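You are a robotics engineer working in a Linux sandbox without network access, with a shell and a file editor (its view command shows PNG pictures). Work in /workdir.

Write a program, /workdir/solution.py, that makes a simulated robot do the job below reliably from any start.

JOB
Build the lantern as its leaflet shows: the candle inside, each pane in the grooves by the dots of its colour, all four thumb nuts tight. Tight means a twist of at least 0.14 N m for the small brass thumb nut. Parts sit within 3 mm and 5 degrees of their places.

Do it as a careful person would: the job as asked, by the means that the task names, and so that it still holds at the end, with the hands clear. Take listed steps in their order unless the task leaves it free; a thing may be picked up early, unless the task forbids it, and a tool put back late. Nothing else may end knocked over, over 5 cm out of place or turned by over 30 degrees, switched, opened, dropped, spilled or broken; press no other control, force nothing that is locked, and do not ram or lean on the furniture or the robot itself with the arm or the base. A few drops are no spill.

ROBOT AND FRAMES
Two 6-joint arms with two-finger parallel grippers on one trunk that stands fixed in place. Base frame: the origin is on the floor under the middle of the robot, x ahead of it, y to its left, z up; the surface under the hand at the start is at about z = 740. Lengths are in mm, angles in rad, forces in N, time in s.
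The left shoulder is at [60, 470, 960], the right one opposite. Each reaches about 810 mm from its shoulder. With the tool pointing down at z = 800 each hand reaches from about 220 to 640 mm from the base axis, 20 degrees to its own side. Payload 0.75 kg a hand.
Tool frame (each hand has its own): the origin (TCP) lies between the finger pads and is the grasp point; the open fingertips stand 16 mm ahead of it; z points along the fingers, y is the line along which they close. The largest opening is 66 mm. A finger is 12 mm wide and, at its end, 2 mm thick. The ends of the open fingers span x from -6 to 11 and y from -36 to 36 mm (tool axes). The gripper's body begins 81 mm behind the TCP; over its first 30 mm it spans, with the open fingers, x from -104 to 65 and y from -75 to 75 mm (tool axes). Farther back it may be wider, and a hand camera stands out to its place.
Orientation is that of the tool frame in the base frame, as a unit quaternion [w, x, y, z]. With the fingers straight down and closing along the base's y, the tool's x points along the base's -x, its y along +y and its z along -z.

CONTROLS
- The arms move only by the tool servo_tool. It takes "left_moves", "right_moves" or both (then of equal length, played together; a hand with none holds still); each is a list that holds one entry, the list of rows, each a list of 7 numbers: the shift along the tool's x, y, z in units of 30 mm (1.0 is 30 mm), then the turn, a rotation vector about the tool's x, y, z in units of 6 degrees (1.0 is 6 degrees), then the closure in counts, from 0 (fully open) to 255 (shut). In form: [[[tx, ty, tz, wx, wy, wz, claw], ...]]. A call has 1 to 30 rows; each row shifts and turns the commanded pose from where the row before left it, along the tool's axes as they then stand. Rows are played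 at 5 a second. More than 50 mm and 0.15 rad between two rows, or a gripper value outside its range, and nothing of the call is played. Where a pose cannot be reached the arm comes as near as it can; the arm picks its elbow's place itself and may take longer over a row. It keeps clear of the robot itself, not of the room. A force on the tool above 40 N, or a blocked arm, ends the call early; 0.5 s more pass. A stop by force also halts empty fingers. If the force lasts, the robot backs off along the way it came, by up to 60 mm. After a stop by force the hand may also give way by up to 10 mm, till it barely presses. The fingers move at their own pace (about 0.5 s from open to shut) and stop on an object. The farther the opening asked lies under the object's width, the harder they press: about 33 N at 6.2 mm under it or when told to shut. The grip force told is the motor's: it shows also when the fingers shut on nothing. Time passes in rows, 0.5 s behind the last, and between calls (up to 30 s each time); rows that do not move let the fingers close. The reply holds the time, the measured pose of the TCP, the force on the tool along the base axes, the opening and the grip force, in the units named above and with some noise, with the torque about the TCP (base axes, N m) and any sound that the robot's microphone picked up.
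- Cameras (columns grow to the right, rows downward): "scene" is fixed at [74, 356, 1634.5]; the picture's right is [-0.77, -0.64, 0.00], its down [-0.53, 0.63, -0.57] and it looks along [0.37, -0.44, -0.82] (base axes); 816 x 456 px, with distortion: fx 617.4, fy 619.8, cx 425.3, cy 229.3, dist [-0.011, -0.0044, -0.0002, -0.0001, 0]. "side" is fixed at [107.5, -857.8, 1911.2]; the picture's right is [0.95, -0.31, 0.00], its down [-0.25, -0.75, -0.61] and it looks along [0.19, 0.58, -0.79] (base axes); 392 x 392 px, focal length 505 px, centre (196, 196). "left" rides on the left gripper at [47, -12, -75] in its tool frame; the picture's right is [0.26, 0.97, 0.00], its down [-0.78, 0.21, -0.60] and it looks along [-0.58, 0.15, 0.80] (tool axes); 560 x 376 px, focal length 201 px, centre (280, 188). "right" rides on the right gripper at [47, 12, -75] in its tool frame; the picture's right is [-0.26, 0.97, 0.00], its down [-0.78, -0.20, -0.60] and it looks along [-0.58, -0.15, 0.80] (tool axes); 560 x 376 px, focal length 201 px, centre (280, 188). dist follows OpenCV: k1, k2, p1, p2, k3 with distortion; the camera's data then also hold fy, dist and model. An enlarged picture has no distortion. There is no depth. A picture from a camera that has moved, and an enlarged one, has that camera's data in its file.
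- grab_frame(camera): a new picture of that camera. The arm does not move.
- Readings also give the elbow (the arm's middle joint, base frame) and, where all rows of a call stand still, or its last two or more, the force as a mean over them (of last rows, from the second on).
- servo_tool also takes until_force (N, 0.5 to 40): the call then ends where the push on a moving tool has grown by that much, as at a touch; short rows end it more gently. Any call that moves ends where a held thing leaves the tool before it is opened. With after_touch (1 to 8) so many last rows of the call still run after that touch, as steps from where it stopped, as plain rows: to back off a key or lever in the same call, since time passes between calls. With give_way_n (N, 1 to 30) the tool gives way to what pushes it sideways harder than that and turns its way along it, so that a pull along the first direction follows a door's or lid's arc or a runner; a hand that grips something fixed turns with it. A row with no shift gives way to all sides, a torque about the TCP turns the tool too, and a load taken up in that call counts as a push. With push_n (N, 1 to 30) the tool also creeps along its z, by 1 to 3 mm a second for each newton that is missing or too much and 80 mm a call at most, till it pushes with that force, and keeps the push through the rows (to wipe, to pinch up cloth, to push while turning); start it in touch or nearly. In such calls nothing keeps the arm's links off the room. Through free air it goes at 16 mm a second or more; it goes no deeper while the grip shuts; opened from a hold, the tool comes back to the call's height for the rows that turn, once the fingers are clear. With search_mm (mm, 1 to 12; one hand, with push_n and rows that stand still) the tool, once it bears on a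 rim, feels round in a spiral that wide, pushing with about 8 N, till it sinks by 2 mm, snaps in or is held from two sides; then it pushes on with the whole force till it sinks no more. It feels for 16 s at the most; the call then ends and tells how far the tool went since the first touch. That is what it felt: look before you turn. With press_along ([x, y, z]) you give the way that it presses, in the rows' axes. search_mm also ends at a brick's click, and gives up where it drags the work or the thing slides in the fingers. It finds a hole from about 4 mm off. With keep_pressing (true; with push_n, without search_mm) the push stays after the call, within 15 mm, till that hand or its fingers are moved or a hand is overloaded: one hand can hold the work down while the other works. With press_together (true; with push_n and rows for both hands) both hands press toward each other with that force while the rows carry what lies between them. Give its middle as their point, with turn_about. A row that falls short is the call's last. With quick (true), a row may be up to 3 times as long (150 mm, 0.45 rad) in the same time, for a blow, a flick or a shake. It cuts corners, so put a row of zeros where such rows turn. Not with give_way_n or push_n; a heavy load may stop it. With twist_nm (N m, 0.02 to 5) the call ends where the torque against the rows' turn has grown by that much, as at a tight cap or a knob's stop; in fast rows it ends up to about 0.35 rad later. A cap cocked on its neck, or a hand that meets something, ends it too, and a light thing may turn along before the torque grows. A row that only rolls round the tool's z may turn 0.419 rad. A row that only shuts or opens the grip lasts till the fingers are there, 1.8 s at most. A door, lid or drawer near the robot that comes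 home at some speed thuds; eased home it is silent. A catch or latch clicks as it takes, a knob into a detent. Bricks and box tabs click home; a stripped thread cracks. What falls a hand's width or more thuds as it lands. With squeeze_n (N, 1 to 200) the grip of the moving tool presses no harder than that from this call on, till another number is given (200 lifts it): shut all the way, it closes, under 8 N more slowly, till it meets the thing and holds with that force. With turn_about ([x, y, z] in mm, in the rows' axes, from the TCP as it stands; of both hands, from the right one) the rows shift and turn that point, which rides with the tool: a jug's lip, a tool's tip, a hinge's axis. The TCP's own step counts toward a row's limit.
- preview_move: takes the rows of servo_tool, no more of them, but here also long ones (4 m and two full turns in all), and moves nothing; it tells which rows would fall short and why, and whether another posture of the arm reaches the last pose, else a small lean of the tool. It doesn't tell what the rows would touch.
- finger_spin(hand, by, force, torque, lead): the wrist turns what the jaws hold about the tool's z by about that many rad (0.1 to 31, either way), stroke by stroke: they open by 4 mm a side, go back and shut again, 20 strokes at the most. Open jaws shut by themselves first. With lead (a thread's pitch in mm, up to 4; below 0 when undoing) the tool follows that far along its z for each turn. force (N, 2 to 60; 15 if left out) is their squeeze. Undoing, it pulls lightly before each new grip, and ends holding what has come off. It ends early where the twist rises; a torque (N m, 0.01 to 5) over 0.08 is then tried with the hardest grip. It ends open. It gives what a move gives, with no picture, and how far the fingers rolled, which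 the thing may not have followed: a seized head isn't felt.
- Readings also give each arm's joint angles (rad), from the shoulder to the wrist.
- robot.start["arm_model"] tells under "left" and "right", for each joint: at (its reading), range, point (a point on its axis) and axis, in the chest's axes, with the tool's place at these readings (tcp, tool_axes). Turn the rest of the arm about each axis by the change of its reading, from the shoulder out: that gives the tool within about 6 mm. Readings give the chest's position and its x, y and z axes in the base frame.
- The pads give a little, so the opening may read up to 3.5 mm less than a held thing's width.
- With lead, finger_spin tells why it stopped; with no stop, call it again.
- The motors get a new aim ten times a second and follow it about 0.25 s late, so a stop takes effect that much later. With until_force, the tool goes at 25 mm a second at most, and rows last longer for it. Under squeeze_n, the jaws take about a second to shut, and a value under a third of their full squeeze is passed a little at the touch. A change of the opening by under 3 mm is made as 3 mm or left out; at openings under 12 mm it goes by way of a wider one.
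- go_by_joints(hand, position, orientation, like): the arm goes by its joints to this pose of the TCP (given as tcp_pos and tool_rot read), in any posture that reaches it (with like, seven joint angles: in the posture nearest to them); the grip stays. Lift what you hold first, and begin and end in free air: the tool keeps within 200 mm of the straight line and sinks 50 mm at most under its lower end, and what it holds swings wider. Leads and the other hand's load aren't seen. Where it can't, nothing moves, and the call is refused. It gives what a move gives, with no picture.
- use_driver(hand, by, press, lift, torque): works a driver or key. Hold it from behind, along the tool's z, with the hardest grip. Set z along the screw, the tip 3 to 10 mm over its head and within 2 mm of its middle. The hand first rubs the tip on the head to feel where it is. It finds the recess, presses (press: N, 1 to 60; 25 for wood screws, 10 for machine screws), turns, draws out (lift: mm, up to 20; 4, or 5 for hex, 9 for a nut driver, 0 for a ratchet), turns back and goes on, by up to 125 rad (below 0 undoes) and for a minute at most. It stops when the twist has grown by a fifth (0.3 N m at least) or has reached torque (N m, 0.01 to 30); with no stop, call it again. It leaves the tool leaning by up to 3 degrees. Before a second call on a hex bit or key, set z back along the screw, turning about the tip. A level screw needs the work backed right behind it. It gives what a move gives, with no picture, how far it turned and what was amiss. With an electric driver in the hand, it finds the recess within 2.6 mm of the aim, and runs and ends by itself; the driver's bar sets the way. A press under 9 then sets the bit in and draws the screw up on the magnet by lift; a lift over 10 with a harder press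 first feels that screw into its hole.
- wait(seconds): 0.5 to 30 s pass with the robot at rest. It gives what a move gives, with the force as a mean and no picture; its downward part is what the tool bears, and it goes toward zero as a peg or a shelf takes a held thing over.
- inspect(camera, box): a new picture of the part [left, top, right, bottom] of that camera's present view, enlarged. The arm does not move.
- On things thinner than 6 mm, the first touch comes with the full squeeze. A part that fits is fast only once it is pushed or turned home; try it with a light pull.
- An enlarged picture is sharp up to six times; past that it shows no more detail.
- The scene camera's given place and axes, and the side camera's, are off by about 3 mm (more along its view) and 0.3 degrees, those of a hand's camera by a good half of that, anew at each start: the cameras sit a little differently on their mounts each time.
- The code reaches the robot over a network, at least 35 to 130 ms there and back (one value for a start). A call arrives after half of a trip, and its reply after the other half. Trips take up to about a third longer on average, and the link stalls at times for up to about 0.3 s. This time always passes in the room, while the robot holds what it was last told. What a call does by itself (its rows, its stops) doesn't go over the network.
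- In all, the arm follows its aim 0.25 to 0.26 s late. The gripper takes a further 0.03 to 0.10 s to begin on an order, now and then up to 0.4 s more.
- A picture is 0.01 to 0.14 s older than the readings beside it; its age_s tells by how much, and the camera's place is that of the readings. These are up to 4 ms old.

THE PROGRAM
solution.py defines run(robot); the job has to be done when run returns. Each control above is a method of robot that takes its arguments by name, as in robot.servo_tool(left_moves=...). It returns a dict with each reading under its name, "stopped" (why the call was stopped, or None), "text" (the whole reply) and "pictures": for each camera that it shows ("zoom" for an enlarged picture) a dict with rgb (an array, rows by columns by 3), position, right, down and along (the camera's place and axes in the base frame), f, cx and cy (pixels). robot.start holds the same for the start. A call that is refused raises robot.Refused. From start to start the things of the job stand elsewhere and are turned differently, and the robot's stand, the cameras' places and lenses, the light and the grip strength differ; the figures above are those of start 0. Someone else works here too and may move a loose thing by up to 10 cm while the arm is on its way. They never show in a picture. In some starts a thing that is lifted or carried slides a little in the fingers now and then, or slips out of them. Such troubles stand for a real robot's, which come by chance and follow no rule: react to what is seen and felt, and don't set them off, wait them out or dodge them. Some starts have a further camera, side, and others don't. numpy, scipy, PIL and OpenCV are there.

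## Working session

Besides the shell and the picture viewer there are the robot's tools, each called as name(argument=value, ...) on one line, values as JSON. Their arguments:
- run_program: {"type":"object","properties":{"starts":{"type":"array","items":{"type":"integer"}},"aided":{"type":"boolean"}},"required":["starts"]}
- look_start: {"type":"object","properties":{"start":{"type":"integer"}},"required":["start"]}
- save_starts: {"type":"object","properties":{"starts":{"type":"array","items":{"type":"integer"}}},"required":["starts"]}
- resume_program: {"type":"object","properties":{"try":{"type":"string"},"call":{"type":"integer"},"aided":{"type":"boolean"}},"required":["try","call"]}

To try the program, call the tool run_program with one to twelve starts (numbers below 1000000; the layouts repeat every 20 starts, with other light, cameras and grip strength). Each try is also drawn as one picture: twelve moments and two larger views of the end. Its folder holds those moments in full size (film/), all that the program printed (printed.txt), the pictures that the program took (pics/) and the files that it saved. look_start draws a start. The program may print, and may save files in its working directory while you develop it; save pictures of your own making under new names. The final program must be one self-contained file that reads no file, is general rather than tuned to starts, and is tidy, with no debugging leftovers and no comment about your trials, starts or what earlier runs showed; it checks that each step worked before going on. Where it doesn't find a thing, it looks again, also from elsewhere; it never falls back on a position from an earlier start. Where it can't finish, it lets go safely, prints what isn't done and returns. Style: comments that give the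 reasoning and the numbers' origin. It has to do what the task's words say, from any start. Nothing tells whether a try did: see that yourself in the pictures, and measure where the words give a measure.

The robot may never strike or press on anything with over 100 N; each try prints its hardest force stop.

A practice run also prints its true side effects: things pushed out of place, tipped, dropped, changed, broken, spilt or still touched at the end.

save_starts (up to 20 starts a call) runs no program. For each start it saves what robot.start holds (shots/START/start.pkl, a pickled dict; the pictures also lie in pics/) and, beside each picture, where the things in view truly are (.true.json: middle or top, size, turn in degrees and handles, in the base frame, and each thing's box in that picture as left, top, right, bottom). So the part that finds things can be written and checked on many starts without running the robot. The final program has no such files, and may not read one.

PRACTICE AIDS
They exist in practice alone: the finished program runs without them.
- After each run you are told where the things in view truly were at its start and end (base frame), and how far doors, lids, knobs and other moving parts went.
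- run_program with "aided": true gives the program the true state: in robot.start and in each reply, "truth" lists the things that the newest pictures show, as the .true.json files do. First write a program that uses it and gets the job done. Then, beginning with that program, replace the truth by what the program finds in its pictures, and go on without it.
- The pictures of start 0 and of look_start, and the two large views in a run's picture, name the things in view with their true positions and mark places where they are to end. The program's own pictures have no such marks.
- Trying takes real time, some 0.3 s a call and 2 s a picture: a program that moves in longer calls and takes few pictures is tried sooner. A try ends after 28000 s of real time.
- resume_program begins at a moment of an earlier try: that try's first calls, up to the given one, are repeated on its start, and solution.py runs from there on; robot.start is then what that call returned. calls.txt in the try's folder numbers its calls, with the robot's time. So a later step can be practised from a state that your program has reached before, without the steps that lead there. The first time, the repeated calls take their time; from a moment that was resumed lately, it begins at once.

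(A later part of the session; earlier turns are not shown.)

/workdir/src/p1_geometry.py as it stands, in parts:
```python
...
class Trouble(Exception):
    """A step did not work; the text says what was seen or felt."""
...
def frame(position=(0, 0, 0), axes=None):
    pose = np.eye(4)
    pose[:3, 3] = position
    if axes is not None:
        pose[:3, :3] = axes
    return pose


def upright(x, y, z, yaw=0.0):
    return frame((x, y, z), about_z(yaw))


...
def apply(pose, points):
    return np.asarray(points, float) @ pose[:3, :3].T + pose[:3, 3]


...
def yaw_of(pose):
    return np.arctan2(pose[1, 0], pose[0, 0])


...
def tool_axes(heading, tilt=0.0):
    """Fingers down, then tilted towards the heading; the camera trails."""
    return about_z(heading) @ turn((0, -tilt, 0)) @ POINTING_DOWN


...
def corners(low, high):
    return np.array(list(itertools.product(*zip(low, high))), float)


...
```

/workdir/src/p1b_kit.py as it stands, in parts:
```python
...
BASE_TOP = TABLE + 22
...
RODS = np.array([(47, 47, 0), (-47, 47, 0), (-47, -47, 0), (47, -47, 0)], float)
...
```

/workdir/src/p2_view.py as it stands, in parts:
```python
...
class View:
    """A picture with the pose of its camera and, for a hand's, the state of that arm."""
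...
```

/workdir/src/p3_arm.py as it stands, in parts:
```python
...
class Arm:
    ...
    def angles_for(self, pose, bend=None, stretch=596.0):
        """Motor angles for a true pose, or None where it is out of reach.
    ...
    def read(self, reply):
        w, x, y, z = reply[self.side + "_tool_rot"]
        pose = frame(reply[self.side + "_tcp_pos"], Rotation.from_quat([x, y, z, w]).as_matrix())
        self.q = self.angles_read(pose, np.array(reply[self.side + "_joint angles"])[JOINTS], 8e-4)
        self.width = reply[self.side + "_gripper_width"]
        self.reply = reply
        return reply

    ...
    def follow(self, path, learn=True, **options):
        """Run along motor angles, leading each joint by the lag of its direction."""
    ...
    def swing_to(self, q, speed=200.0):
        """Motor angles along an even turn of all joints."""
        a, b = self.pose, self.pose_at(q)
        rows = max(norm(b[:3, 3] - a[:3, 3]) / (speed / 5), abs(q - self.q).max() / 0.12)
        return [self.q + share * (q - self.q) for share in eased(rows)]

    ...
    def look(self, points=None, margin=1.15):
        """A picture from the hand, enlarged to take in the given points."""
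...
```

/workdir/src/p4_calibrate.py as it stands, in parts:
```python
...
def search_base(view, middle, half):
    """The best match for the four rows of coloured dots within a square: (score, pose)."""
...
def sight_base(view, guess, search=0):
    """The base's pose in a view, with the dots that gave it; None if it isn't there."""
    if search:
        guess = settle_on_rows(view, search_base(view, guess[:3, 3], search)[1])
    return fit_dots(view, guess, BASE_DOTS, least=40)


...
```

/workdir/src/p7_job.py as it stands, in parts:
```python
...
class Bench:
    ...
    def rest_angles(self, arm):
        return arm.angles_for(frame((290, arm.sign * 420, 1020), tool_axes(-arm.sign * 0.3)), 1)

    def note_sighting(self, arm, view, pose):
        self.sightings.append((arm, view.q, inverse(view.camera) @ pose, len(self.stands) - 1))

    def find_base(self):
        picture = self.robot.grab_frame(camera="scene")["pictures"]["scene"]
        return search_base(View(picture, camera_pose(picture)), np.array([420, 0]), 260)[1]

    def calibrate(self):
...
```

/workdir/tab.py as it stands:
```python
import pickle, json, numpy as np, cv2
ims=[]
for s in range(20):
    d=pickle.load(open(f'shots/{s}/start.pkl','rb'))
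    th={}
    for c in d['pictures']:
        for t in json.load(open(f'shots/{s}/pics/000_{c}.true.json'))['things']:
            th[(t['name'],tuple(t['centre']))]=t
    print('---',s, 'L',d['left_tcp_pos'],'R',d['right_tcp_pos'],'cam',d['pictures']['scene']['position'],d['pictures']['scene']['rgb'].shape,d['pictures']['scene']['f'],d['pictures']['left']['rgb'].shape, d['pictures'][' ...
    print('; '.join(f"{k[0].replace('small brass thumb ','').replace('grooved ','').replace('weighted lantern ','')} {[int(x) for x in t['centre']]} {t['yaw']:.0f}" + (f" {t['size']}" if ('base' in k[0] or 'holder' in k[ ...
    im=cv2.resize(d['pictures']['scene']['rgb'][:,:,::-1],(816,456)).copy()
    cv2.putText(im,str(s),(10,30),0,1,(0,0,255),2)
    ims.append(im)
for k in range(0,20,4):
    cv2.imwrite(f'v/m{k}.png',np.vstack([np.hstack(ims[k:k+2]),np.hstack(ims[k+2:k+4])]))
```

```bash
cd /workdir && cat src/p4_calibrate.py src/p7_job.py src/dev.py src/e4.py build.sh
```

```text
# ----------------------------------------------------------------------------
# Finding the base, and calibrating the arms on its dots
# ----------------------------------------------------------------------------

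def search_base(view, middle, half):
    """The best match for the four rows of coloured dots within a square: (score, pose)."""
    scale = 0.6
    flat = view.plan(upright(*middle[:2], BASE_TOP), half + 70, scale)[0]
    maps = [paint(flat, colour) for colour in SIDE_COLOURS]
    best = (-1, None)
    for yaw in np.radians(np.arange(0, 360, 4)):
        score = 0
        for side, found in enumerate(maps):
            dots = np.array(side_dots(side + yaw / (np.pi / 2))) + (0, 0, 1, 0)
            mask = cv2.GaussianBlur(draw_dots(dots, 80, scale), (0, 0), 1.3)
            mask = (mask - 0.8 * cv2.GaussianBlur(mask, (0, 0), 6)) / mask.sum()
            score = score + np.sqrt(np.maximum(cv2.filter2D(found, -1, mask), 0))
        row, column = np.unravel_index(score.argmax(), score.shape)
        if score[row, column] > best[0]:
            x, y = np.array([column, row]) / scale - half - 70 + middle[:2]
            best = (score[row, column], upright(x, y, BASE_TOP, yaw))
    return best


def settle_on_rows(view, pose):
    """Correct a rough pose of the base by the middles of its coloured dots.

    An uncalibrated camera sees the base tilted by some degrees, which is
    more than the match of single dots can bridge.
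    """
    half, scale = 80, 2
    for _ in range(2):
        flat, back = view.plan(pose, half, scale)
        points, pixels = [], []
        for side, colour in enumerate(SIDE_COLOURS):
            found = paint(flat, colour)
            for group in (side_dots(side)[:1], side_dots(side)[1:]):
                mask = cv2.GaussianBlur(draw_dots(group, half, scale), (0, 0), 1.5)
                score = cv2.matchTemplate(np.pad(found, 16), mask, cv2.TM_CCORR) / mask.sum()
                row, column = np.unravel_index(score.argmax(), score.shape)
                if score[row, column] > 0.15:
                    x, y = group[len(group) // 2][:2]
                    pixel = back @ [(x + half) * scale + column - 16, (y + half) * scale + row - 16, 1]
                    points.append((x, y, 0))
                    pixels.append(pixel[:2] / pixel[2])
        if len(points) >= 5:
            pose = nudged(pose, least_squares(
                lambda step: np.r_[(view.project(apply(nudged(pose, step), points)) - pixels).ravel(),
                                   step[2] / 15, step[3:5] / 0.06],
                np.zeros(6), loss="soft_l1", x_scale=[1, 1, 1, .01, .01, .01]).x)
    return pose


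def sight_base(view, guess, search=0):
    """The base's pose in a view, with the dots that gave it; None if it isn't there."""
    if search:
        guess = settle_on_rows(view, search_base(view, guess[:3, 3], search)[1])
    return fit_dots(view, guess, BASE_DOTS, least=40)


# Spread of the errors before calibration: joint zeros, shoulder shift, and
# the camera's shift and turn on its mount.
ERROR_SPREAD = np.r_[np.full(6, 0.05), np.full(3, 8.0), np.full(3, 1.8), np.full(3, 0.003)]
# How well one sighting gives the camera's pose (mm and rad), the arm's own unsteadiness included.
SIGHTING_NOISE = np.r_[np.full(3, 0.25), np.full(3, 0.001)]


def sighting_miss(arm, q, seen, base):
    """How far the base as seen from the camera lies from where it stands."""
    miss = inverse(base) @ arm.pose_at(q) @ arm.mount @ seen
    return np.r_[miss[:3, 3], turn_vector(miss)] / SIGHTING_NOISE


def calibrate(arms, sightings, stands):
    """Fit the arms' errors and the base's stands to all sightings; returns the stands.

    A sighting is (arm, q, the base in the camera's frame, number of its stand).
    """
    def unpack(x):
        for k, arm in enumerate(arms):
            arm.errors = x[15 * k:15 * k + 15].copy()
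        return [upright(a, b, BASE_TOP, yaw) for a, b, yaw in x[15 * len(arms):].reshape(-1, 3)]

    def misses(x):
        bases = unpack(x)
        return np.concatenate([sighting_miss(arm, q, seen, bases[k]) for arm, q, seen, k in sightings]
                              + [arm.errors / ERROR_SPREAD for arm in arms])

    start = np.concatenate([arm.errors for arm in arms] + [[*s[:2, 3], yaw_of(s)] for s in stands])
    return unpack(least_squares(misses, start, x_scale="jac", loss="soft_l1", f_scale=3, max_nfev=30).x)


def calibration_poses(arm, base, count):
    """Motor angles that show the base in as different postures as possible.

    The hand stays 90 mm over the rods and on the robot's side of the base,
    well away from the leaflet behind it.
    """
    chance, middle, candidates = np.random.default_rng(0), base[:3, 3], []
    given = arm.robot.start["pictures"][arm.side]
    for _ in range(4000):
        place = middle + (chance.uniform(-240, -20), arm.sign * chance.uniform(-40, 300), 0)
        place[2] = chance.uniform(ROD_TOP + 90, ROD_TOP + 170)
        way = middle - place
        tilt = np.clip(np.arctan2(norm(way[:2]), -way[2]) - chance.uniform(0.1, 0.6), 0, 0.8)
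        axes = tool_axes(bearing(way) + chance.uniform(-0.5, 0.5), tilt) @ about_z(chance.uniform(-2, 2))
        pose = frame(place, axes)
        # The fingers begin about 170 rows down in the picture.
        pixels = View(given, pose @ arm.mount).project(apply(base, RODS * 1.35))
        if (place[0] < 200 or norm(way) > 370 or pixels.min() < 15
                or pixels[:, 0].max() > 545 or pixels[:, 1].max() > 185):
            continue
        q = arm.angles_for(pose, 1, 590)
        if q is not None and q[4] > 0.5 and abs(q[3]) < 1.2:
            candidates.append(q)
        if len(candidates) == 60:
            break
    if len(candidates) < count:
        raise Trouble(f"the {arm.side} hand can't get a view of the base")

    def information(q):
        seen, errors, rows = inverse(arm.pose_at(q) @ arm.mount) @ base, arm.errors, []
        for step in np.diag(ERROR_SPREAD * 1e-3):
            arm.errors = errors + step
            rows.append(sighting_miss(arm, q, seen, base) * 1e3)
        arm.errors = errors
        return np.array(rows) @ np.array(rows).T

    gains, known, chosen = [information(q) for q in candidates], np.eye(15), []
    for _ in range(count):
        k = max(range(len(gains)), key=lambda k: np.linalg.slogdet(known + gains[k])[1])
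        known = known + gains.pop(k)
        chosen.append(candidates.pop(k))
    return sorted(chosen, key=lambda q: q[5])


# ----------------------------------------------------------------------------
# The job
# ----------------------------------------------------------------------------

class Bench:
    def __init__(self, robot):
        self.robot = robot
        self.left, self.right = self.arms = Arm(robot, "left"), Arm(robot, "right")
        self.sightings, self.stands = [], []

    def rest_angles(self, arm):
        return arm.angles_for(frame((290, arm.sign * 420, 1020), tool_axes(-arm.sign * 0.3)), 1)

    def note_sighting(self, arm, view, pose):
        self.sightings.append((arm, view.q, inverse(view.camera) @ pose, len(self.stands) - 1))

    def find_base(self):
        picture = self.robot.grab_frame(camera="scene")["pictures"]["scene"]
        return search_base(View(picture, camera_pose(picture)), np.array([420, 0]), 260)[1]

    def calibrate(self):
        for arm in self.arms:
            arm.go_by_joints(self.rest_angles(arm))
        self.stands = [self.find_base()]
        for arm in self.arms:
            seen = 0
            for q in calibration_poses(arm, self.stands[0], 7):
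                arm.follow(arm.swing_to(q) + [q])
                view = arm.look(apply(self.stands[0], RODS * 1.4), 1.15 if seen > 1 else 1.6)
                found = sight_base(view, self.stands[0]) if seen > 1 else None
                found = found or sight_base(view, self.stands[0], 50)
                print(arm.side, found and (len(found[1]), (found[0][:3, 3] - self.stands[0][:3, 3]).round(1)), (arm.q - q).round(3))
                if found:
                    seen += 1
                    self.note_sighting(arm, view, found[0])
                    self.stands = calibrate(self.arms, self.sightings, self.stands)
            arm.follow(arm.swing_to(self.rest_angles(arm)))
        self.base = self.stands[0]

# ---- dev only ----
import pickle, time
np.set_printoptions(precision=2, suppress=True, linewidth=220)
LOG=[]; TAG=['']
_look=Arm.look
def look_logged(self,*a,**k):
    v=_look(self,*a,**k); LOG.append(dict(tag=TAG[0],view={k:x for k,x in v.__dict__.items()},mount=self.mount,clock=self.reply['clock'])); return v
Arm.look=look_logged
def tru(robot,name):
    out=[]
    for t in robot.start['truth']:
        if name in t['name'] and 'holder' not in t['name'].replace(name,''): out.append(upright(*t['centre'],np.radians(t['yaw'])))
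    return out
def dump(b,**k):
    pickle.dump(dict(log=LOG,errors={a.side:a.errors for a in b.arms},stands=b.stands,start=dict(b.robot.start),**k),open('log.pkl','wb'))
def go(arm,T,bend=1):
    q=arm.angles_for(T,bend)
    if q is None: print('no reach',T[:3,3]); return False
    arm.follow(arm.swing_to(q)+[q]); return True
def run(robot):
    b=Bench(robot); R,L=b.right,b.left
    try:
        TAG[0]='cal'; b.calibrate(); B=b.base; tb=tru(robot,'base')[0]
        print('base',B[:3,3]-tb[:3,3],np.degrees(yaw_of(B)-yaw_of(tb)),R.reply['clock'])
        for a in b.arms: print(np.degrees(a.errors[:6]),a.errors[6:12],np.degrees(a.errors[12:]),(a.lag*1000).round().tolist())
        print('res',np.abs([sighting_miss(a,q,s,B)*SIGHTING_NOISE*[1,1,1,57,57,57] for a,q,s,k in b.sightings]).max(0))
        TAG[0]='survey'
        for arm,dys in ((L,(260,90)),(R,(-100,-270,-430))):
            for i,dy in enumerate(dys):
                for dx in ((-110,30) if i%2==0 else (30,-110)):
                    aimat=np.array([B[0,3]+dx,B[1,3]+dy,TABLE])
                    for back in range(20,300,20):
                        P=aimat+[-back*0.8,arm.sign*(back-20)*0.6,260]; way=aimat-P
                        T=frame(P,tool_axes(bearing(way),np.arctan2(norm(way[:2]),260)-0.05))
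                        if P[0]<B[0,3]+20 and arm.angles_for(T,1) is not None: break
                    go(arm,T); arm.look(aimat+corners((-90,-100,0),(90,100,0)),1.0)
            go(arm,arm.pose_at(b.rest_angles(arm)))
        if abs(tb[0,3]-456)>1: return
        TAG[0]='grip'
        for yaw,op in ((0,66),(0,0),(90,66),(-90,66),(180-40,66)):
            go(R,frame((330,-150,960),tool_axes(np.radians(yaw+0)))); R.set_fingers(op)
            if yaw==0 and op==66: go(L,frame((330,200,1040),tool_axes(-np.pi/2,np.radians(50))))
            L.look(R.pose[:3,3]+corners((-150,0,-30),(150,0,220)),1.0); LOG[-1]['other']=R.pose; LOG[-1]['ow']=R.width
        go(L,L.pose_at(b.rest_angles(L)))
        TAG[0]='fingers'
        go(R,frame((B[0,3]-60,-200,960),tool_axes(0.2,0.6)))
        for op in (66,45,30,18,0): R.set_fingers(op); print(op,R.width); R.look()
        R.set_fingers(66)
        TAG[0]='rod'; rod=apply(B,RODS[2]); rod[2]=ROD_TOP
        for off,tilt in (((-20,-20,45),0.),((-50,-50,30),.8)):
            go(R,frame(rod+off,tool_axes(np.pi/4,tilt))); R.look(rod+corners((-8,-8,-20),(8,8,3)))
        go(R,frame((380,-250,1000),tool_axes(0)))
        TAG[0]='post'; P=tru(robot,'post')[0]
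        for off,h,tilt in (((0,0,90),0,0),((35,0,90),0,0),((0,0,90),90,0),((-50,0,70),0,.7)):
            T=frame(P[:3,3]+off,tool_axes(np.radians(h),tilt)); go(R,T); t0=R.reply['clock']
            ok=R.trim(T,(0,0,80),0.6); print('trim',ok,round(R.reply['clock']-t0,1),R.miss(T,(0,0,80))*[1,1,1,57,57,57])
            R.look(apply(P,corners((-10,-10,40),(10,10,54)))); R.look(apply(P,corners((-10,-10,-40),(10,10,54))))
        go(R,frame((420,-420,960),tool_axes(0)))
        TAG[0]='roof'; P=tru(robot,'roof')[0]
        for off,h,tilt in (((0,0,130),0,0),((0,0,130),90,0),((0,0,130),-90,0),((0,0,130),150,0),((-100,0,70),0,.6)):
            go(R,frame(P[:3,3]+off,tool_axes(np.radians(h),tilt))); R.look(apply(P,corners((-66,-66,-19),(66,66,19))),1.03)
        R.look(apply(P,corners((-16,-16,-11),(16,16,19))))
        go(R,frame((370,-320,900),tool_axes(0)))
        TAG[0]='nut'; P=tru(robot,'nut')[0]
        for off,h,tilt in (((0,0,50),0,0),((-60,0,35),0,.7)):
            go(R,frame(P[:3,3]+off,tool_axes(np.radians(h),tilt))); R.look(apply(P,corners((-12,-12,-8),(12,12,8))))
        go(R,frame((330,-330,1000),tool_axes(0)))
        TAG[0]='candle'; P=tru(robot,'candle')[0]; go(L,frame((340,120,1000),tool_axes(0)))
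        for off,h,tilt in (((-15,20,75),0,0),((-70,10,45),0,.7)):
            go(L,frame(P[:3,3]+off,tool_axes(np.radians(h),tilt))); L.look(apply(P,corners((-20,-20,-21),(20,20,21))))
        go(L,frame((340,160,960),tool_axes(0)))
        TAG[0]='pane'; P=tru(robot,'yellow')[0]
        for off,h,tilt in (((-20,90,90),-80,0.3),((-110,10,70),0,.7)):
            go(L,frame(P[:3,3]+off,tool_axes(np.radians(h),tilt))); L.look(apply(P,corners((-50,-12,-58),(50,12,52))),1.02)
    finally: dump(b)
#!/bin/bash
# build.sh [dev files...]
cd /workdir; cat $(ls src/p*.py | LC_ALL=C sort -t_ -k1,1) "$@" > solution.py
```

```bash
cd /workdir && ls runs/008_start5 runs/008_start5/pics runs/008_start14/pics | head -60; cat mont.py; python3 tab.py | cut -c1-220
```

```text
runs/008_start14/pics:
000_left.json
000_left.png
000_right.json
000_right.png
000_scene.json
000_scene.png
000_side.json
000_side.png
003_scene.json
003_scene.png
006_zoom.json
006_zoom.png
008_zoom.json
008_zoom.png
011_zoom.json
011_zoom.png
013_zoom.json
013_zoom.png
016_zoom.json
016_zoom.png
018_zoom.json
018_zoom.png
021_zoom.json
021_zoom.png
026_zoom.json
026_zoom.png
029_zoom.json
029_zoom.png
031_zoom.json
031_zoom.png
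034_zoom.json
034_zoom.png
037_zoom.json
037_zoom.png
039_zoom.json
039_zoom.png
042_zoom.json
042_zoom.png
046_zoom.json
046_zoom.png
048_zoom.json
048_zoom.png
051_zoom.json
051_zoom.png
053_zoom.json
053_zoom.png
057_zoom.json
057_zoom.png
060_zoom.json
060_zoom.png
062_zoom.json
062_zoom.png
064_zoom.json
064_zoom.png
067_zoom.json
067_zoom.png
069_zoom.json
069_zoom.png

import sys, cv2, numpy as np
# mont.py out cols width files...
out, cols, w = sys.argv[1], int(sys.argv[2]), int(sys.argv[3])
ims=[]
for f in sys.argv[4:]:
    im=cv2.imread(f); h=int(round(im.shape[0]*w/im.shape[1]))
    im=cv2.resize(im,(w,h),interpolation=cv2.INTER_AREA if w<im.shape[1] else cv2.INTER_CUBIC)
    cv2.putText(im,f.split('/')[-1][:-4],(4,14),0,0.5,(0,255,255),1)
    ims.append(im)
H=max(i.shape[0] for i in ims)
ims=[np.pad(i,((0,H-i.shape[0]),(0,0),(0,0))) for i in ims]
while len(ims)%cols: ims.append(np.zeros_like(ims[0]))
cv2.imwrite(out,np.vstack([np.hstack(ims[k:k+cols]) for k in range(0,len(ims),cols)]))
--- 0 L [349.4, 53.4, 957.4] R [401.3, -288.9, 1034.9] cam [  74.   356.  1634.5] (456, 816, 3) 617.4 (376, 560, 3) 200.8 200.8 [0.1, 0.0, 960.0] [60.0, 470.0, 0.0] ['scene', 'right', 'left', 'side']
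battery candle [365, 73, 761] 22; blue pane [465, 116, 798] -3; green pane [468, 166, 798] -3; post [495, -443, 800] -90; post [495, -391, 800] -90; post [495, -339, 800] -90; post [495, -287, 800] -90; lantern roof [350
--- 1 L [346.5, 72.9, 1040.4] R [456.9, -381.0, 1020.2] cam [-127.4  463.5 1357. ] (456, 816, 3) 617.4 (376, 560, 3) 200.8 200.8 [0.0, 0.1, 960.1] [60.0, 470.0, 0.0] ['scene', 'right', 'left', 'side']
battery candle [314, 123, 761] 143; blue pane [449, 53, 798] -11; green pane [459, 102, 798] -11; post [483, -428, 800] -95; post [488, -376, 800] -95; post [492, -325, 800] -95; post [496, -273, 800] -95; lantern roof [
--- 2 L [364.1, 206.1, 1008.7] R [345.0, -78.5, 1021.1] cam [ 562.8 -684.7 1507.6] (456, 816, 3) 422.0 (376, 560, 3) 200.8 200.8 [-0.1, -0.0, 959.9] [60.0, 470.0, 0.0] ['scene', 'right', 'left', 'side']
battery candle [328, 290, 761] 37; blue pane [475, 196, 798] 3; green pane [472, 246, 798] 3; post [495, -293, 800] -90; post [495, -241, 800] -90; post [495, -189, 800] -90; post [495, -137, 800] -90; lantern roof [345,
--- 3 L [366.1, 202.3, 1029.2] R [327.6, -134.7, 1009.9] cam [-210.   490.5 1426.4] (456, 816, 3) 617.4 (376, 560, 3) 200.8 200.8 [0.2, 0.2, 960.2] [60.0, 470.0, 0.0] ['scene', 'right', 'left', 'side']
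battery candle [332, 139, 761] -103; blue pane [379, 207, 798] -5; green pane [384, 256, 798] -5; post [495, -343, 800] -90; post [495, -291, 800] -90; post [495, -239, 800] -90; post [495, -187, 800] -90; lantern roof [
--- 4 L [363.9, 206.2, 997.1] R [420.3, -762.6, 994.2] cam [ 429.1 -947.4 1640.4] (456, 816, 3) 605.0 (376, 560, 3) 200.8 200.8 [-0.2, -0.1, 959.9] [60.0, 470.0, 0.0] ['scene', 'right', 'left', 'side']
battery candle [367, 95, 761] -20; blue pane [487, 225, 798] 24; folded blue t-shirt [385, -835, 771] -89; green pane [467, 271, 798] 24; post [546, -341, 800] -92; post [547, -289, 800] -92; post [549, -237, 800] -92; p
--- 5 L [343.6, 87.7, 1036.3] R [353.4, -288.4, 1044.8] cam [  85.6 -813.2 1417.5] (456, 816, 3) 588.5 (376, 560, 3) 200.8 200.8 [0.2, 0.0, 959.8] [60.0, 470.0, 0.0] ['scene', 'right', 'left', 'side']
battery candle [385, 40, 761] 106; blue pane [513, 76, 798] 12; green pane [503, 125, 798] 12; post [532, -357, 800] -86; post [536, -408, 800] -86; post [540, -460, 800] -86; post [544, -512, 800] -86; lantern roof [397
--- 6 L [332.9, 120.2, 1035.1] R [314.2, -163.1, 1077.4] cam [  76.5 -788.2 1459.3] (456, 816, 3) 534.8 (376, 560, 3) 200.8 200.8 [-0.1, -0.1, 960.0] [60.0, 470.0, 0.0] ['scene', 'right', 'left', 'side']
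battery candle [321, 133, 761] 59; blue pane [422, 145, 798] -22; green pane [441, 191, 798] -22; post [488, -239, 800] -89; post [489, -291, 800] -89; post [490, -395, 800] -89; post [490, -343, 800] -89; lantern roof [
--- 7 L [336.3, 111.1, 1031.2] R [337.9, -105.7, 1027.8] cam [ 128.7 -794.9 1338.4] (456, 816, 3) 561.8 (376, 560, 3) 200.8 200.8 [0.1, 0.0, 959.9] [60.0, 470.0, 0.0] ['scene', 'right', 'left', 'side']
battery candle [361, 187, 761] 63; blue pane [519, 130, 798] 0; green pane [519, 180, 798] 0; post [532, -413, 800] -90; post [532, -361, 800] -90; post [532, -309, 800] -90; post [532, -257, 800] -90; lantern roof [404,
--- 8 L [275.4, 91.6, 1056.6] R [319.5, -154.2, 1037.9] cam [ 592.2 -538.5 1599.2] (456, 816, 3) 424.4 (376, 560, 3) 200.8 200.8 [-0.0, -0.1, 959.9] [60.0, 470.0, 0.0] ['scene', 'right', 'left', 'side']
battery candle [358, -15, 761] -57; blue pane [472, 175, 798] -16; green pane [486, 223, 798] -16; post [537, -232, 800] -85; post [541, -284, 800] -85; post [545, -336, 800] -85; post [550, -388, 800] -85; lantern roof 
--- 9 L [342.7, 90.1, 1037.6] R [373.1, -189.5, 1024.7] cam [ 606.3 -619.9 1516.4] (456, 816, 3) 433.9 (376, 560, 3) 200.8 200.8 [-0.0, -0.0, 960.0] [60.0, 470.0, 0.0] ['scene', 'right', 'left', 'side']
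battery candle [335, 25, 761] 75; blue pane [477, 178, 798] 18; green pane [462, 225, 798] 18; post [482, -233, 800] -89; post [483, -285, 800] -89; post [484, -337, 800] -89; post [485, -389, 800] -89; lantern roof [354
--- 10 L [326.2, 137.3, 1020.8] R [448.7, -272.6, 987.3] cam [ 613.   628.8 1408.2] (456, 816, 3) 562.6 (376, 560, 3) 200.8 200.8 [-0.1, -0.0, 960.0] [60.0, 470.0, 0.0] ['scene', 'right', 'left', 'side']
battery candle [312, -1, 761] -16; blue pane [423, 186, 798] 16; green pane [410, 234, 798] 16; post [500, -337, 800] -91; post [501, -285, 800] -91; post [501, -233, 800] -91; post [502, -181, 800] -91; lantern roof [37
--- 11 L [353.0, 29.7, 984.0] R [296.6, -360.6, 1019.5] cam [ 109.1  270.8 1631.5] (456, 816, 3) 438.8 (376, 560, 3) 200.8 200.8 [0.2, 0.1, 959.9] [60.0, 470.0, 0.0] ['scene', 'right', 'left', 'side']
battery candle [314, -27, 761] 140; blue pane [462, 25, 798] 16; green pane [448, 73, 798] 16; post [485, -372, 800] -87; post [488, -424, 800] -87; post [491, -476, 800] -87; post [494, -528, 800] -87; lantern roof [332
--- 12 L [350.9, 44.6, 957.1] R [343.8, -238.4, 1062.4] cam [ 496.7 -683.  1532.3] (456, 816, 3) 423.6 (376, 560, 3) 200.8 200.8 [-0.2, 0.2, 960.1] [60.0, 470.0, 0.0] ['scene', 'right', 'left', 'side']
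battery candle [326, -45, 761] -59; blue pane [401, 88, 798] -7; green pane [407, 137, 798] -7; post [495, -421, 800] -92; post [496, -369, 800] -92; post [498, -318, 800] -92; post [500, -266, 800] -92; lantern roof [36
--- 13 L [365.6, 203.8, 1028.6] R [332.9, -119.3, 1033.3] cam [ 388.8 -734.2 1432.5] (456, 816, 3) 453.4 (376, 560, 3) 200.8 200.8 [0.1, -0.0, 960.0] [60.0, 470.0, 0.0] ['scene', 'right', 'left', 'side']
battery candle [360, 189, 761] -51; blue pane [532, 217, 798] 0; green pane [531, 267, 798] 0; post [511, -189, 800] -80; post [520, -240, 800] -80; post [529, -291, 800] -80; post [539, -342, 800] -80; lantern roof [390
--- 14 L [392.3, 217.5, 1017.7] R [334.7, -707.3, 1004.7] cam [ -21.  -714.5 1653.6] (456, 816, 3) 516.9 (376, 560, 3) 200.8 200.8 [0.2, -0.1, 960.0] [60.0, 470.0, 0.0] ['scene', 'right', 'left', 'side']
battery candle [406, 197, 761] 76; blue pane [538, 164, 798] 15; green pane [525, 213, 798] 15; post [559, -132, 800] -78; post [570, -183, 800] -78; post [580, -234, 800] -78; post [591, -285, 800] -78; lantern roof [43
--- 15 L [435.2, 250.3, 999.8] R [349.4, -55.9, 1001.8] cam [ 187.8  721.9 1359.8] (456, 816, 3) 617.4 (376, 560, 3) 200.8 200.8 [-0.3, 0.1, 960.1] [60.0, 470.0, 0.0] ['scene', 'right', 'left', 'side']
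battery candle [272, 169, 761] -111; blue pane [415, 185, 798] 4; green pane [412, 235, 798] 4; post [421, -244, 800] -95; post [426, -192, 800] -95; post [431, -140, 800] -95; post [436, -88, 800] -95; lantern roof [293
--- 16 L [387.0, 629.3, 1042.2] R [398.4, -319.7, 1057.0] cam [ 131.4  114.3 1979.1] (456, 816, 3) 617.4 (376, 560, 3) 200.8 200.8 [0.1, -0.1, 960.0] [60.0, 470.0, 0.0] ['scene', 'right', 'left', 'side']
battery candle [411, 26, 761] -134; blue pane [553, -30, 798] 8; green pane [546, 19, 798] 8; post [597, -423, 800] -90; post [597, -371, 800] -90; post [597, -319, 800] -90; post [597, -267, 800] -90; lantern roof [459,
--- 17 L [336.8, 109.5, 1051.4] R [375.8, -183.0, 1003.9] cam [ 598.7 -976.8 1634.9] (456, 816, 3) 617.4 (376, 560, 3) 200.8 200.8 [-0.2, 0.1, 960.0] [60.0, 470.0, 0.0] ['scene', 'right', 'left', 'side']
battery candle [369, 154, 761] 80; blue pane [518, 131, 798] 11; green pane [508, 180, 798] 11; post [515, -217, 800] -83; post [521, -269, 800] -83; post [528, -321, 800] -83; post [534, -372, 800] -83; lantern roof [38
--- 18 L [335.8, 112.9, 986.7] R [276.0, -89.6, 1062.8] cam [ 627.8  556.  1476.4] (456, 816, 3) 481.7 (376, 560, 3) 200.8 200.8 [-0.1, -0.2, 960.0] [60.0, 470.0, 0.0] ['scene', 'right', 'left', 'side']
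battery candle [319, 121, 761] 97; blue pane [459, 170, 798] -6; green pane [464, 219, 798] -6; post [494, -347, 800] -93; post [496, -295, 800] -93; post [499, -243, 800] -93; post [501, -191, 800] -93; lantern roof [34
--- 19 L [269.7, 106.9, 1075.5] R [273.9, -95.8, 1074.7] cam [ 460.3  866.9 1768.1] (456, 816, 3) 617.4 (376, 560, 3) 200.8 200.8 [0.1, -0.1, 959.8] [60.0, 470.0, 0.0] ['scene', 'right', 'left', 'side']
battery candle [295, 209, 761] -165; blue pane [442, 201, 798] 12; green pane [431, 250, 798] 12; post [495, -343, 800] -90; post [495, -291, 800] -90; post [495, -239, 800] -90; post [495, -187, 800] -90; lantern roof [
```

```bash
cd /workdir && ls runs/008_start5/pics | head -20; python3 mont.py v/a.png 2 800 runs/008_start5/pics/003_scene.png runs/008_start14/pics/003_scene.png runs/008_start16/pics/003_scene.png runs/008_start5/pics/000_scene.png
```

```text
000_left.json
000_left.png
000_right.json
000_right.png
000_scene.json
000_scene.png
000_side.json
000_side.png
003_scene.json
003_scene.png
006_zoom.json
006_zoom.png
008_zoom.json
008_zoom.png
011_zoom.json
011_zoom.png
014_zoom.json
014_zoom.png
017_zoom.json
017_zoom.png
```

View /workdir/v/a.png

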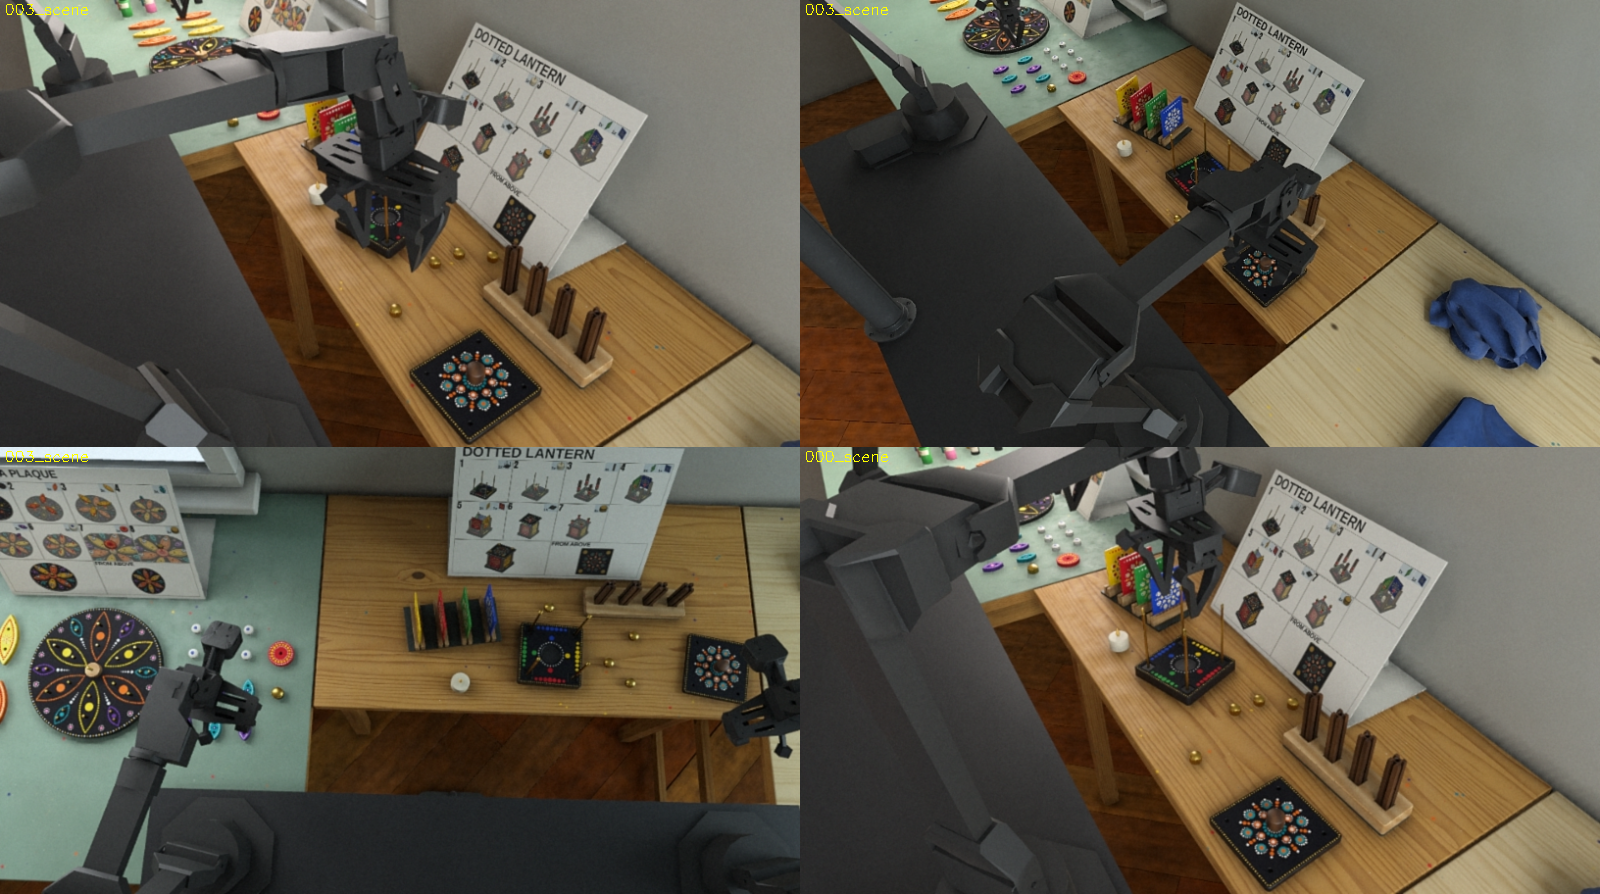

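```bash
cd /workdir && python3 - <<'E'
import re
p='src/p7_job.py'; s=open(p).read()
a=s.index('    def find_base(self):'); b=s.index('    def calibrate(self):')
s=s[:a]+'''    def find_base(self):
        """Look along the table with either hand till a closer look confirms the base's dots."""
        for x, out in ((330, 120), (260, 250), (380, 330)):
            for arm in (self.right, self.left):
                q = arm.angles_for(frame((x, arm.sign * out, 1030), tool_axes(0, 0.25)), 1)
                arm.follow(arm.swing_to(q) + [q])
                middle = np.array([x + 110, arm.sign * (out - 110), BASE_TOP])
                view = arm.look(middle + corners((-130, -260, 0), (130, 260, 0)), 1.0)
                guess = search_base(view, middle, 240)[1]
                view = arm.look(apply(guess, RODS * 1.4), 1.4)
                found = sight_base(view, guess, 20)
                if found:
                    self.stands = [upright(*found[0][:2, 3], BASE_TOP, yaw_of(found[0]))]
                    self.note_sighting(arm, view, found[0])
                    return
                arm.follow(arm.swing_to(self.rest_angles(arm)))
        raise Trouble("the lantern's base wasn't found")

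'''+s[b:]
s=s.replace('''        self.stands = [self.find_base()]
        for arm in self.arms:
''','''        self.find_base()
        first = self.sightings[0][0]
        for arm in sorted(self.arms, key=lambda arm: arm is not first):
''')
s=s.replace('''                print(arm.side, found and (len(found[1]), (found[0][:3, 3] - self.stands[0][:3, 3]).round(1)), (arm.q - q).round(3))\n''','')
open(p,'w').write(s)
E
./build.sh src/dev.py src/e4.py
```

```text
(no output)
```

run_program(starts=[5], aided=true)

```text
start 5: the program ran to its end; ended at 284 s after 161 calls; force stops 0; side effects: none; picture: runs/009_start5/film.png
truly, at the start (base frame, mm): weighted lantern base middle [456.0, -96.0, 812.0], turned 19.0 degrees; grooved post middle [532.0, -357.0, 800.0], turned -86.0 degrees; grooved post middle [536.0, -408.0, 800.0], turned -86.0 degrees; grooved post middle [540.0, -460.0, 800.0], turned -86.0 degrees; grooved post middle [544.0, -512.0, 800.0], turned -86.0 degrees; red pane middle [492.0, 174.0, 798.0], turned 12.0 degrees; yellow pane middle [481.0, 222.0, 798.0], turned 12.0 degrees; blue pane middle [513.0, 76.0, 798.0], turned 12.0 degrees; green pane middle [503.0, 125.0, 798.0], turned 12.0 degrees; battery candle middle [385.0, 40.0, 761.0], turned 106.0 degrees; lantern roof middle [397.0, -457.0, 759.0], turned -85.0 degrees; small brass thumb nut middle [368.0, -288.0, 748.0], turned -172.0 degrees; small brass thumb nut middle [525.0, -233.0, 748.0], turned 176.0 degrees; small brass thumb nut middle [478.0, -230.0, 748.0], turned 169.0 degrees; small brass thumb nut middle [569.0, -270.0, 748.0], turned 93.0 degrees; pane holder middle [497.0, 149.0, 753.0], turned -78.0 degrees
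truly, at the end (base frame, mm): weighted lantern base middle [456.0, -96.0, 812.0], turned 19.0 degrees; grooved post middle [532.0, -357.0, 800.0], turned -86.0 degrees; grooved post middle [536.0, -408.0, 800.0], turned -86.0 degrees; grooved post middle [540.0, -460.0, 800.0], turned -86.0 degrees; grooved post middle [544.0, -512.0, 800.0], turned -86.0 degrees; red pane middle [492.0, 174.0, 798.0], turned 12.0 degrees; yellow pane middle [481.0, 222.0, 798.0], turned 12.0 degrees; blue pane middle [513.0, 76.0, 798.0], turned 12.0 degrees; green pane middle [503.0, 125.0, 798.0], turned 12.0 degrees; battery candle middle [385.0, 40.0, 761.0], turned 106.0 degrees; lantern roof middle [397.0, -457.0, 759.0], turned -85.0 degrees; small brass thumb nut middle [368.0, -288.0, 748.0], turned -172.0 degrees; small brass thumb nut middle [525.0, -233.0, 748.0], turned 176.0 degrees; small brass thumb nut middle [478.0, -230.0, 748.0], turned 169.0 degrees; small brass thumb nut middle [569.0, -270.0, 748.0], turned 93.0 degrees; pane holder middle [497.0, 149.0, 753.0], turned -78.0 degrees
base [  0.47   3.39 -50.  ] 0.9183333510399087 48.4
[-0.15  0.01  0.47 -1.87  1.71  1.19] [ 1.07 -2.31  1.1   0.62 -0.52  2.22] [0.26 0.09 0.05] [[-1.0, 0.0, 4.0, -2.0, -10.0, -4.0], [6.0, 43.0, 19.0, 3.0, 2.0, 7.0]]
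[ 2.16  0.36 -0.57 -4.73 -0.63 -0.89] [-1.07  2.31 -0.98  0.92  0.17 -2.71] [-0.03 -0.1  -0.09] [[-0.0, -0.0, -4.0, -2.0, -4.0, -2.0], [2.0, 41.0, 18.0, 3.0, 7.0, 3.0]]
res [0.33 0.46 0.33 0.1  0.11 0.05]
66 66.0
45 45.0
30 30.0
18 18.0
0 0.0
no reach [ 378.29 -202.81  914.  ]
trim False 14.2 [-0.45 -0.33 -1.41 -0.07  0.12 -0.2 ]
trim True 1.0 [ 0.47  0.22  0.35  0.2  -0.4  -0.11]
trim True 1.0 [ 0.5  -0.15  0.6  -0.22  0.15 -0.07]
trim True 12.1 [-0.29  0.31  0.46 -0.14 -0.13 -0.07]
no reach [ 297. -457.  829.]
```

```bash
cd /workdir && cat > ld.py <<'E'
import pickle,glob,sys
exec(''.join(open(f).read() for f in sorted(glob.glob('/workdir/src/p*.py'),key=lambda f:f.split('_')[0])))
np.set_printoptions(precision=2,suppress=True,linewidth=200)
def mkview(d):
    v=View.__new__(View); v.__dict__.update(d); return v
def load(run):
    D=pickle.load(open(f'/workdir/runs/{run}/log.pkl','rb'))
    for l in D['log']: l['v']=mkview(l['view'])
    return D
def tagged(D,tag): return [l['v'] for l in D['log'] if l['tag']==tag]
def mont(ims,cols,w,out='/workdir/v/a.png',labels=None):
    o=[]
    for i,im in enumerate(ims):
        if im.ndim==2: im=np.dstack([np.clip(im*255 if im.max()<=1.001 else im,0,255).astype(np.uint8)]*3)
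        h=int(round(im.shape[0]*w/im.shape[1]))
        im=cv2.resize(np.ascontiguousarray(im[...,::-1]),(w,h),interpolation=cv2.INTER_AREA if w<im.shape[1] else cv2.INTER_CUBIC)
        cv2.putText(im,str(labels[i] if labels else i),(4,14),0,0.5,(0,255,255),1); o.append(im)
    H=max(i.shape[0] for i in o); o=[np.pad(i,((0,H-i.shape[0]),(0,0),(0,0))) for i in o]
    while len(o)%cols: o.append(np.zeros_like(o[0]))
    cv2.imwrite(out,np.vstack([np.hstack(o[k:k+cols]) for k in range(0,len(o),cols)]))
def gam(im,g=0.6): return (255*(im/255.)**g).astype(np.uint8)
E
python3 - <<'E'
from ld import *
D=load('009_start5')
print([l['tag'] for l in D['log']])
mont([gam(v.rgb) for v in tagged(D,'post')+tagged(D,'rod')],3,560)
mont([gam(v.rgb) for v in tagged(D,'roof')+tagged(D,'nut')+tagged(D,'candle')+tagged(D,'pane')],3,560,'v/b.png')
E
```

```text
['cal', 'cal', 'cal', 'cal', 'cal', 'cal', 'cal', 'cal', 'cal', 'cal', 'cal', 'cal', 'cal', 'cal', 'cal', 'cal', 'survey', 'survey', 'survey', 'survey', 'survey', 'survey', 'survey', 'survey', 'survey', 'survey', 'grip', 'grip', 'grip', 'grip', 'grip', 'fingers', 'fingers', 'fingers', 'fingers', 'fingers', 'rod', 'rod', 'post', 'post', 'post', 'post', 'post', 'post', 'post', 'post', 'roof', 'roof', 'roof', 'roof', 'roof', 'roof', 'nut', 'nut', 'candle', 'candle', 'pane', 'pane']
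```

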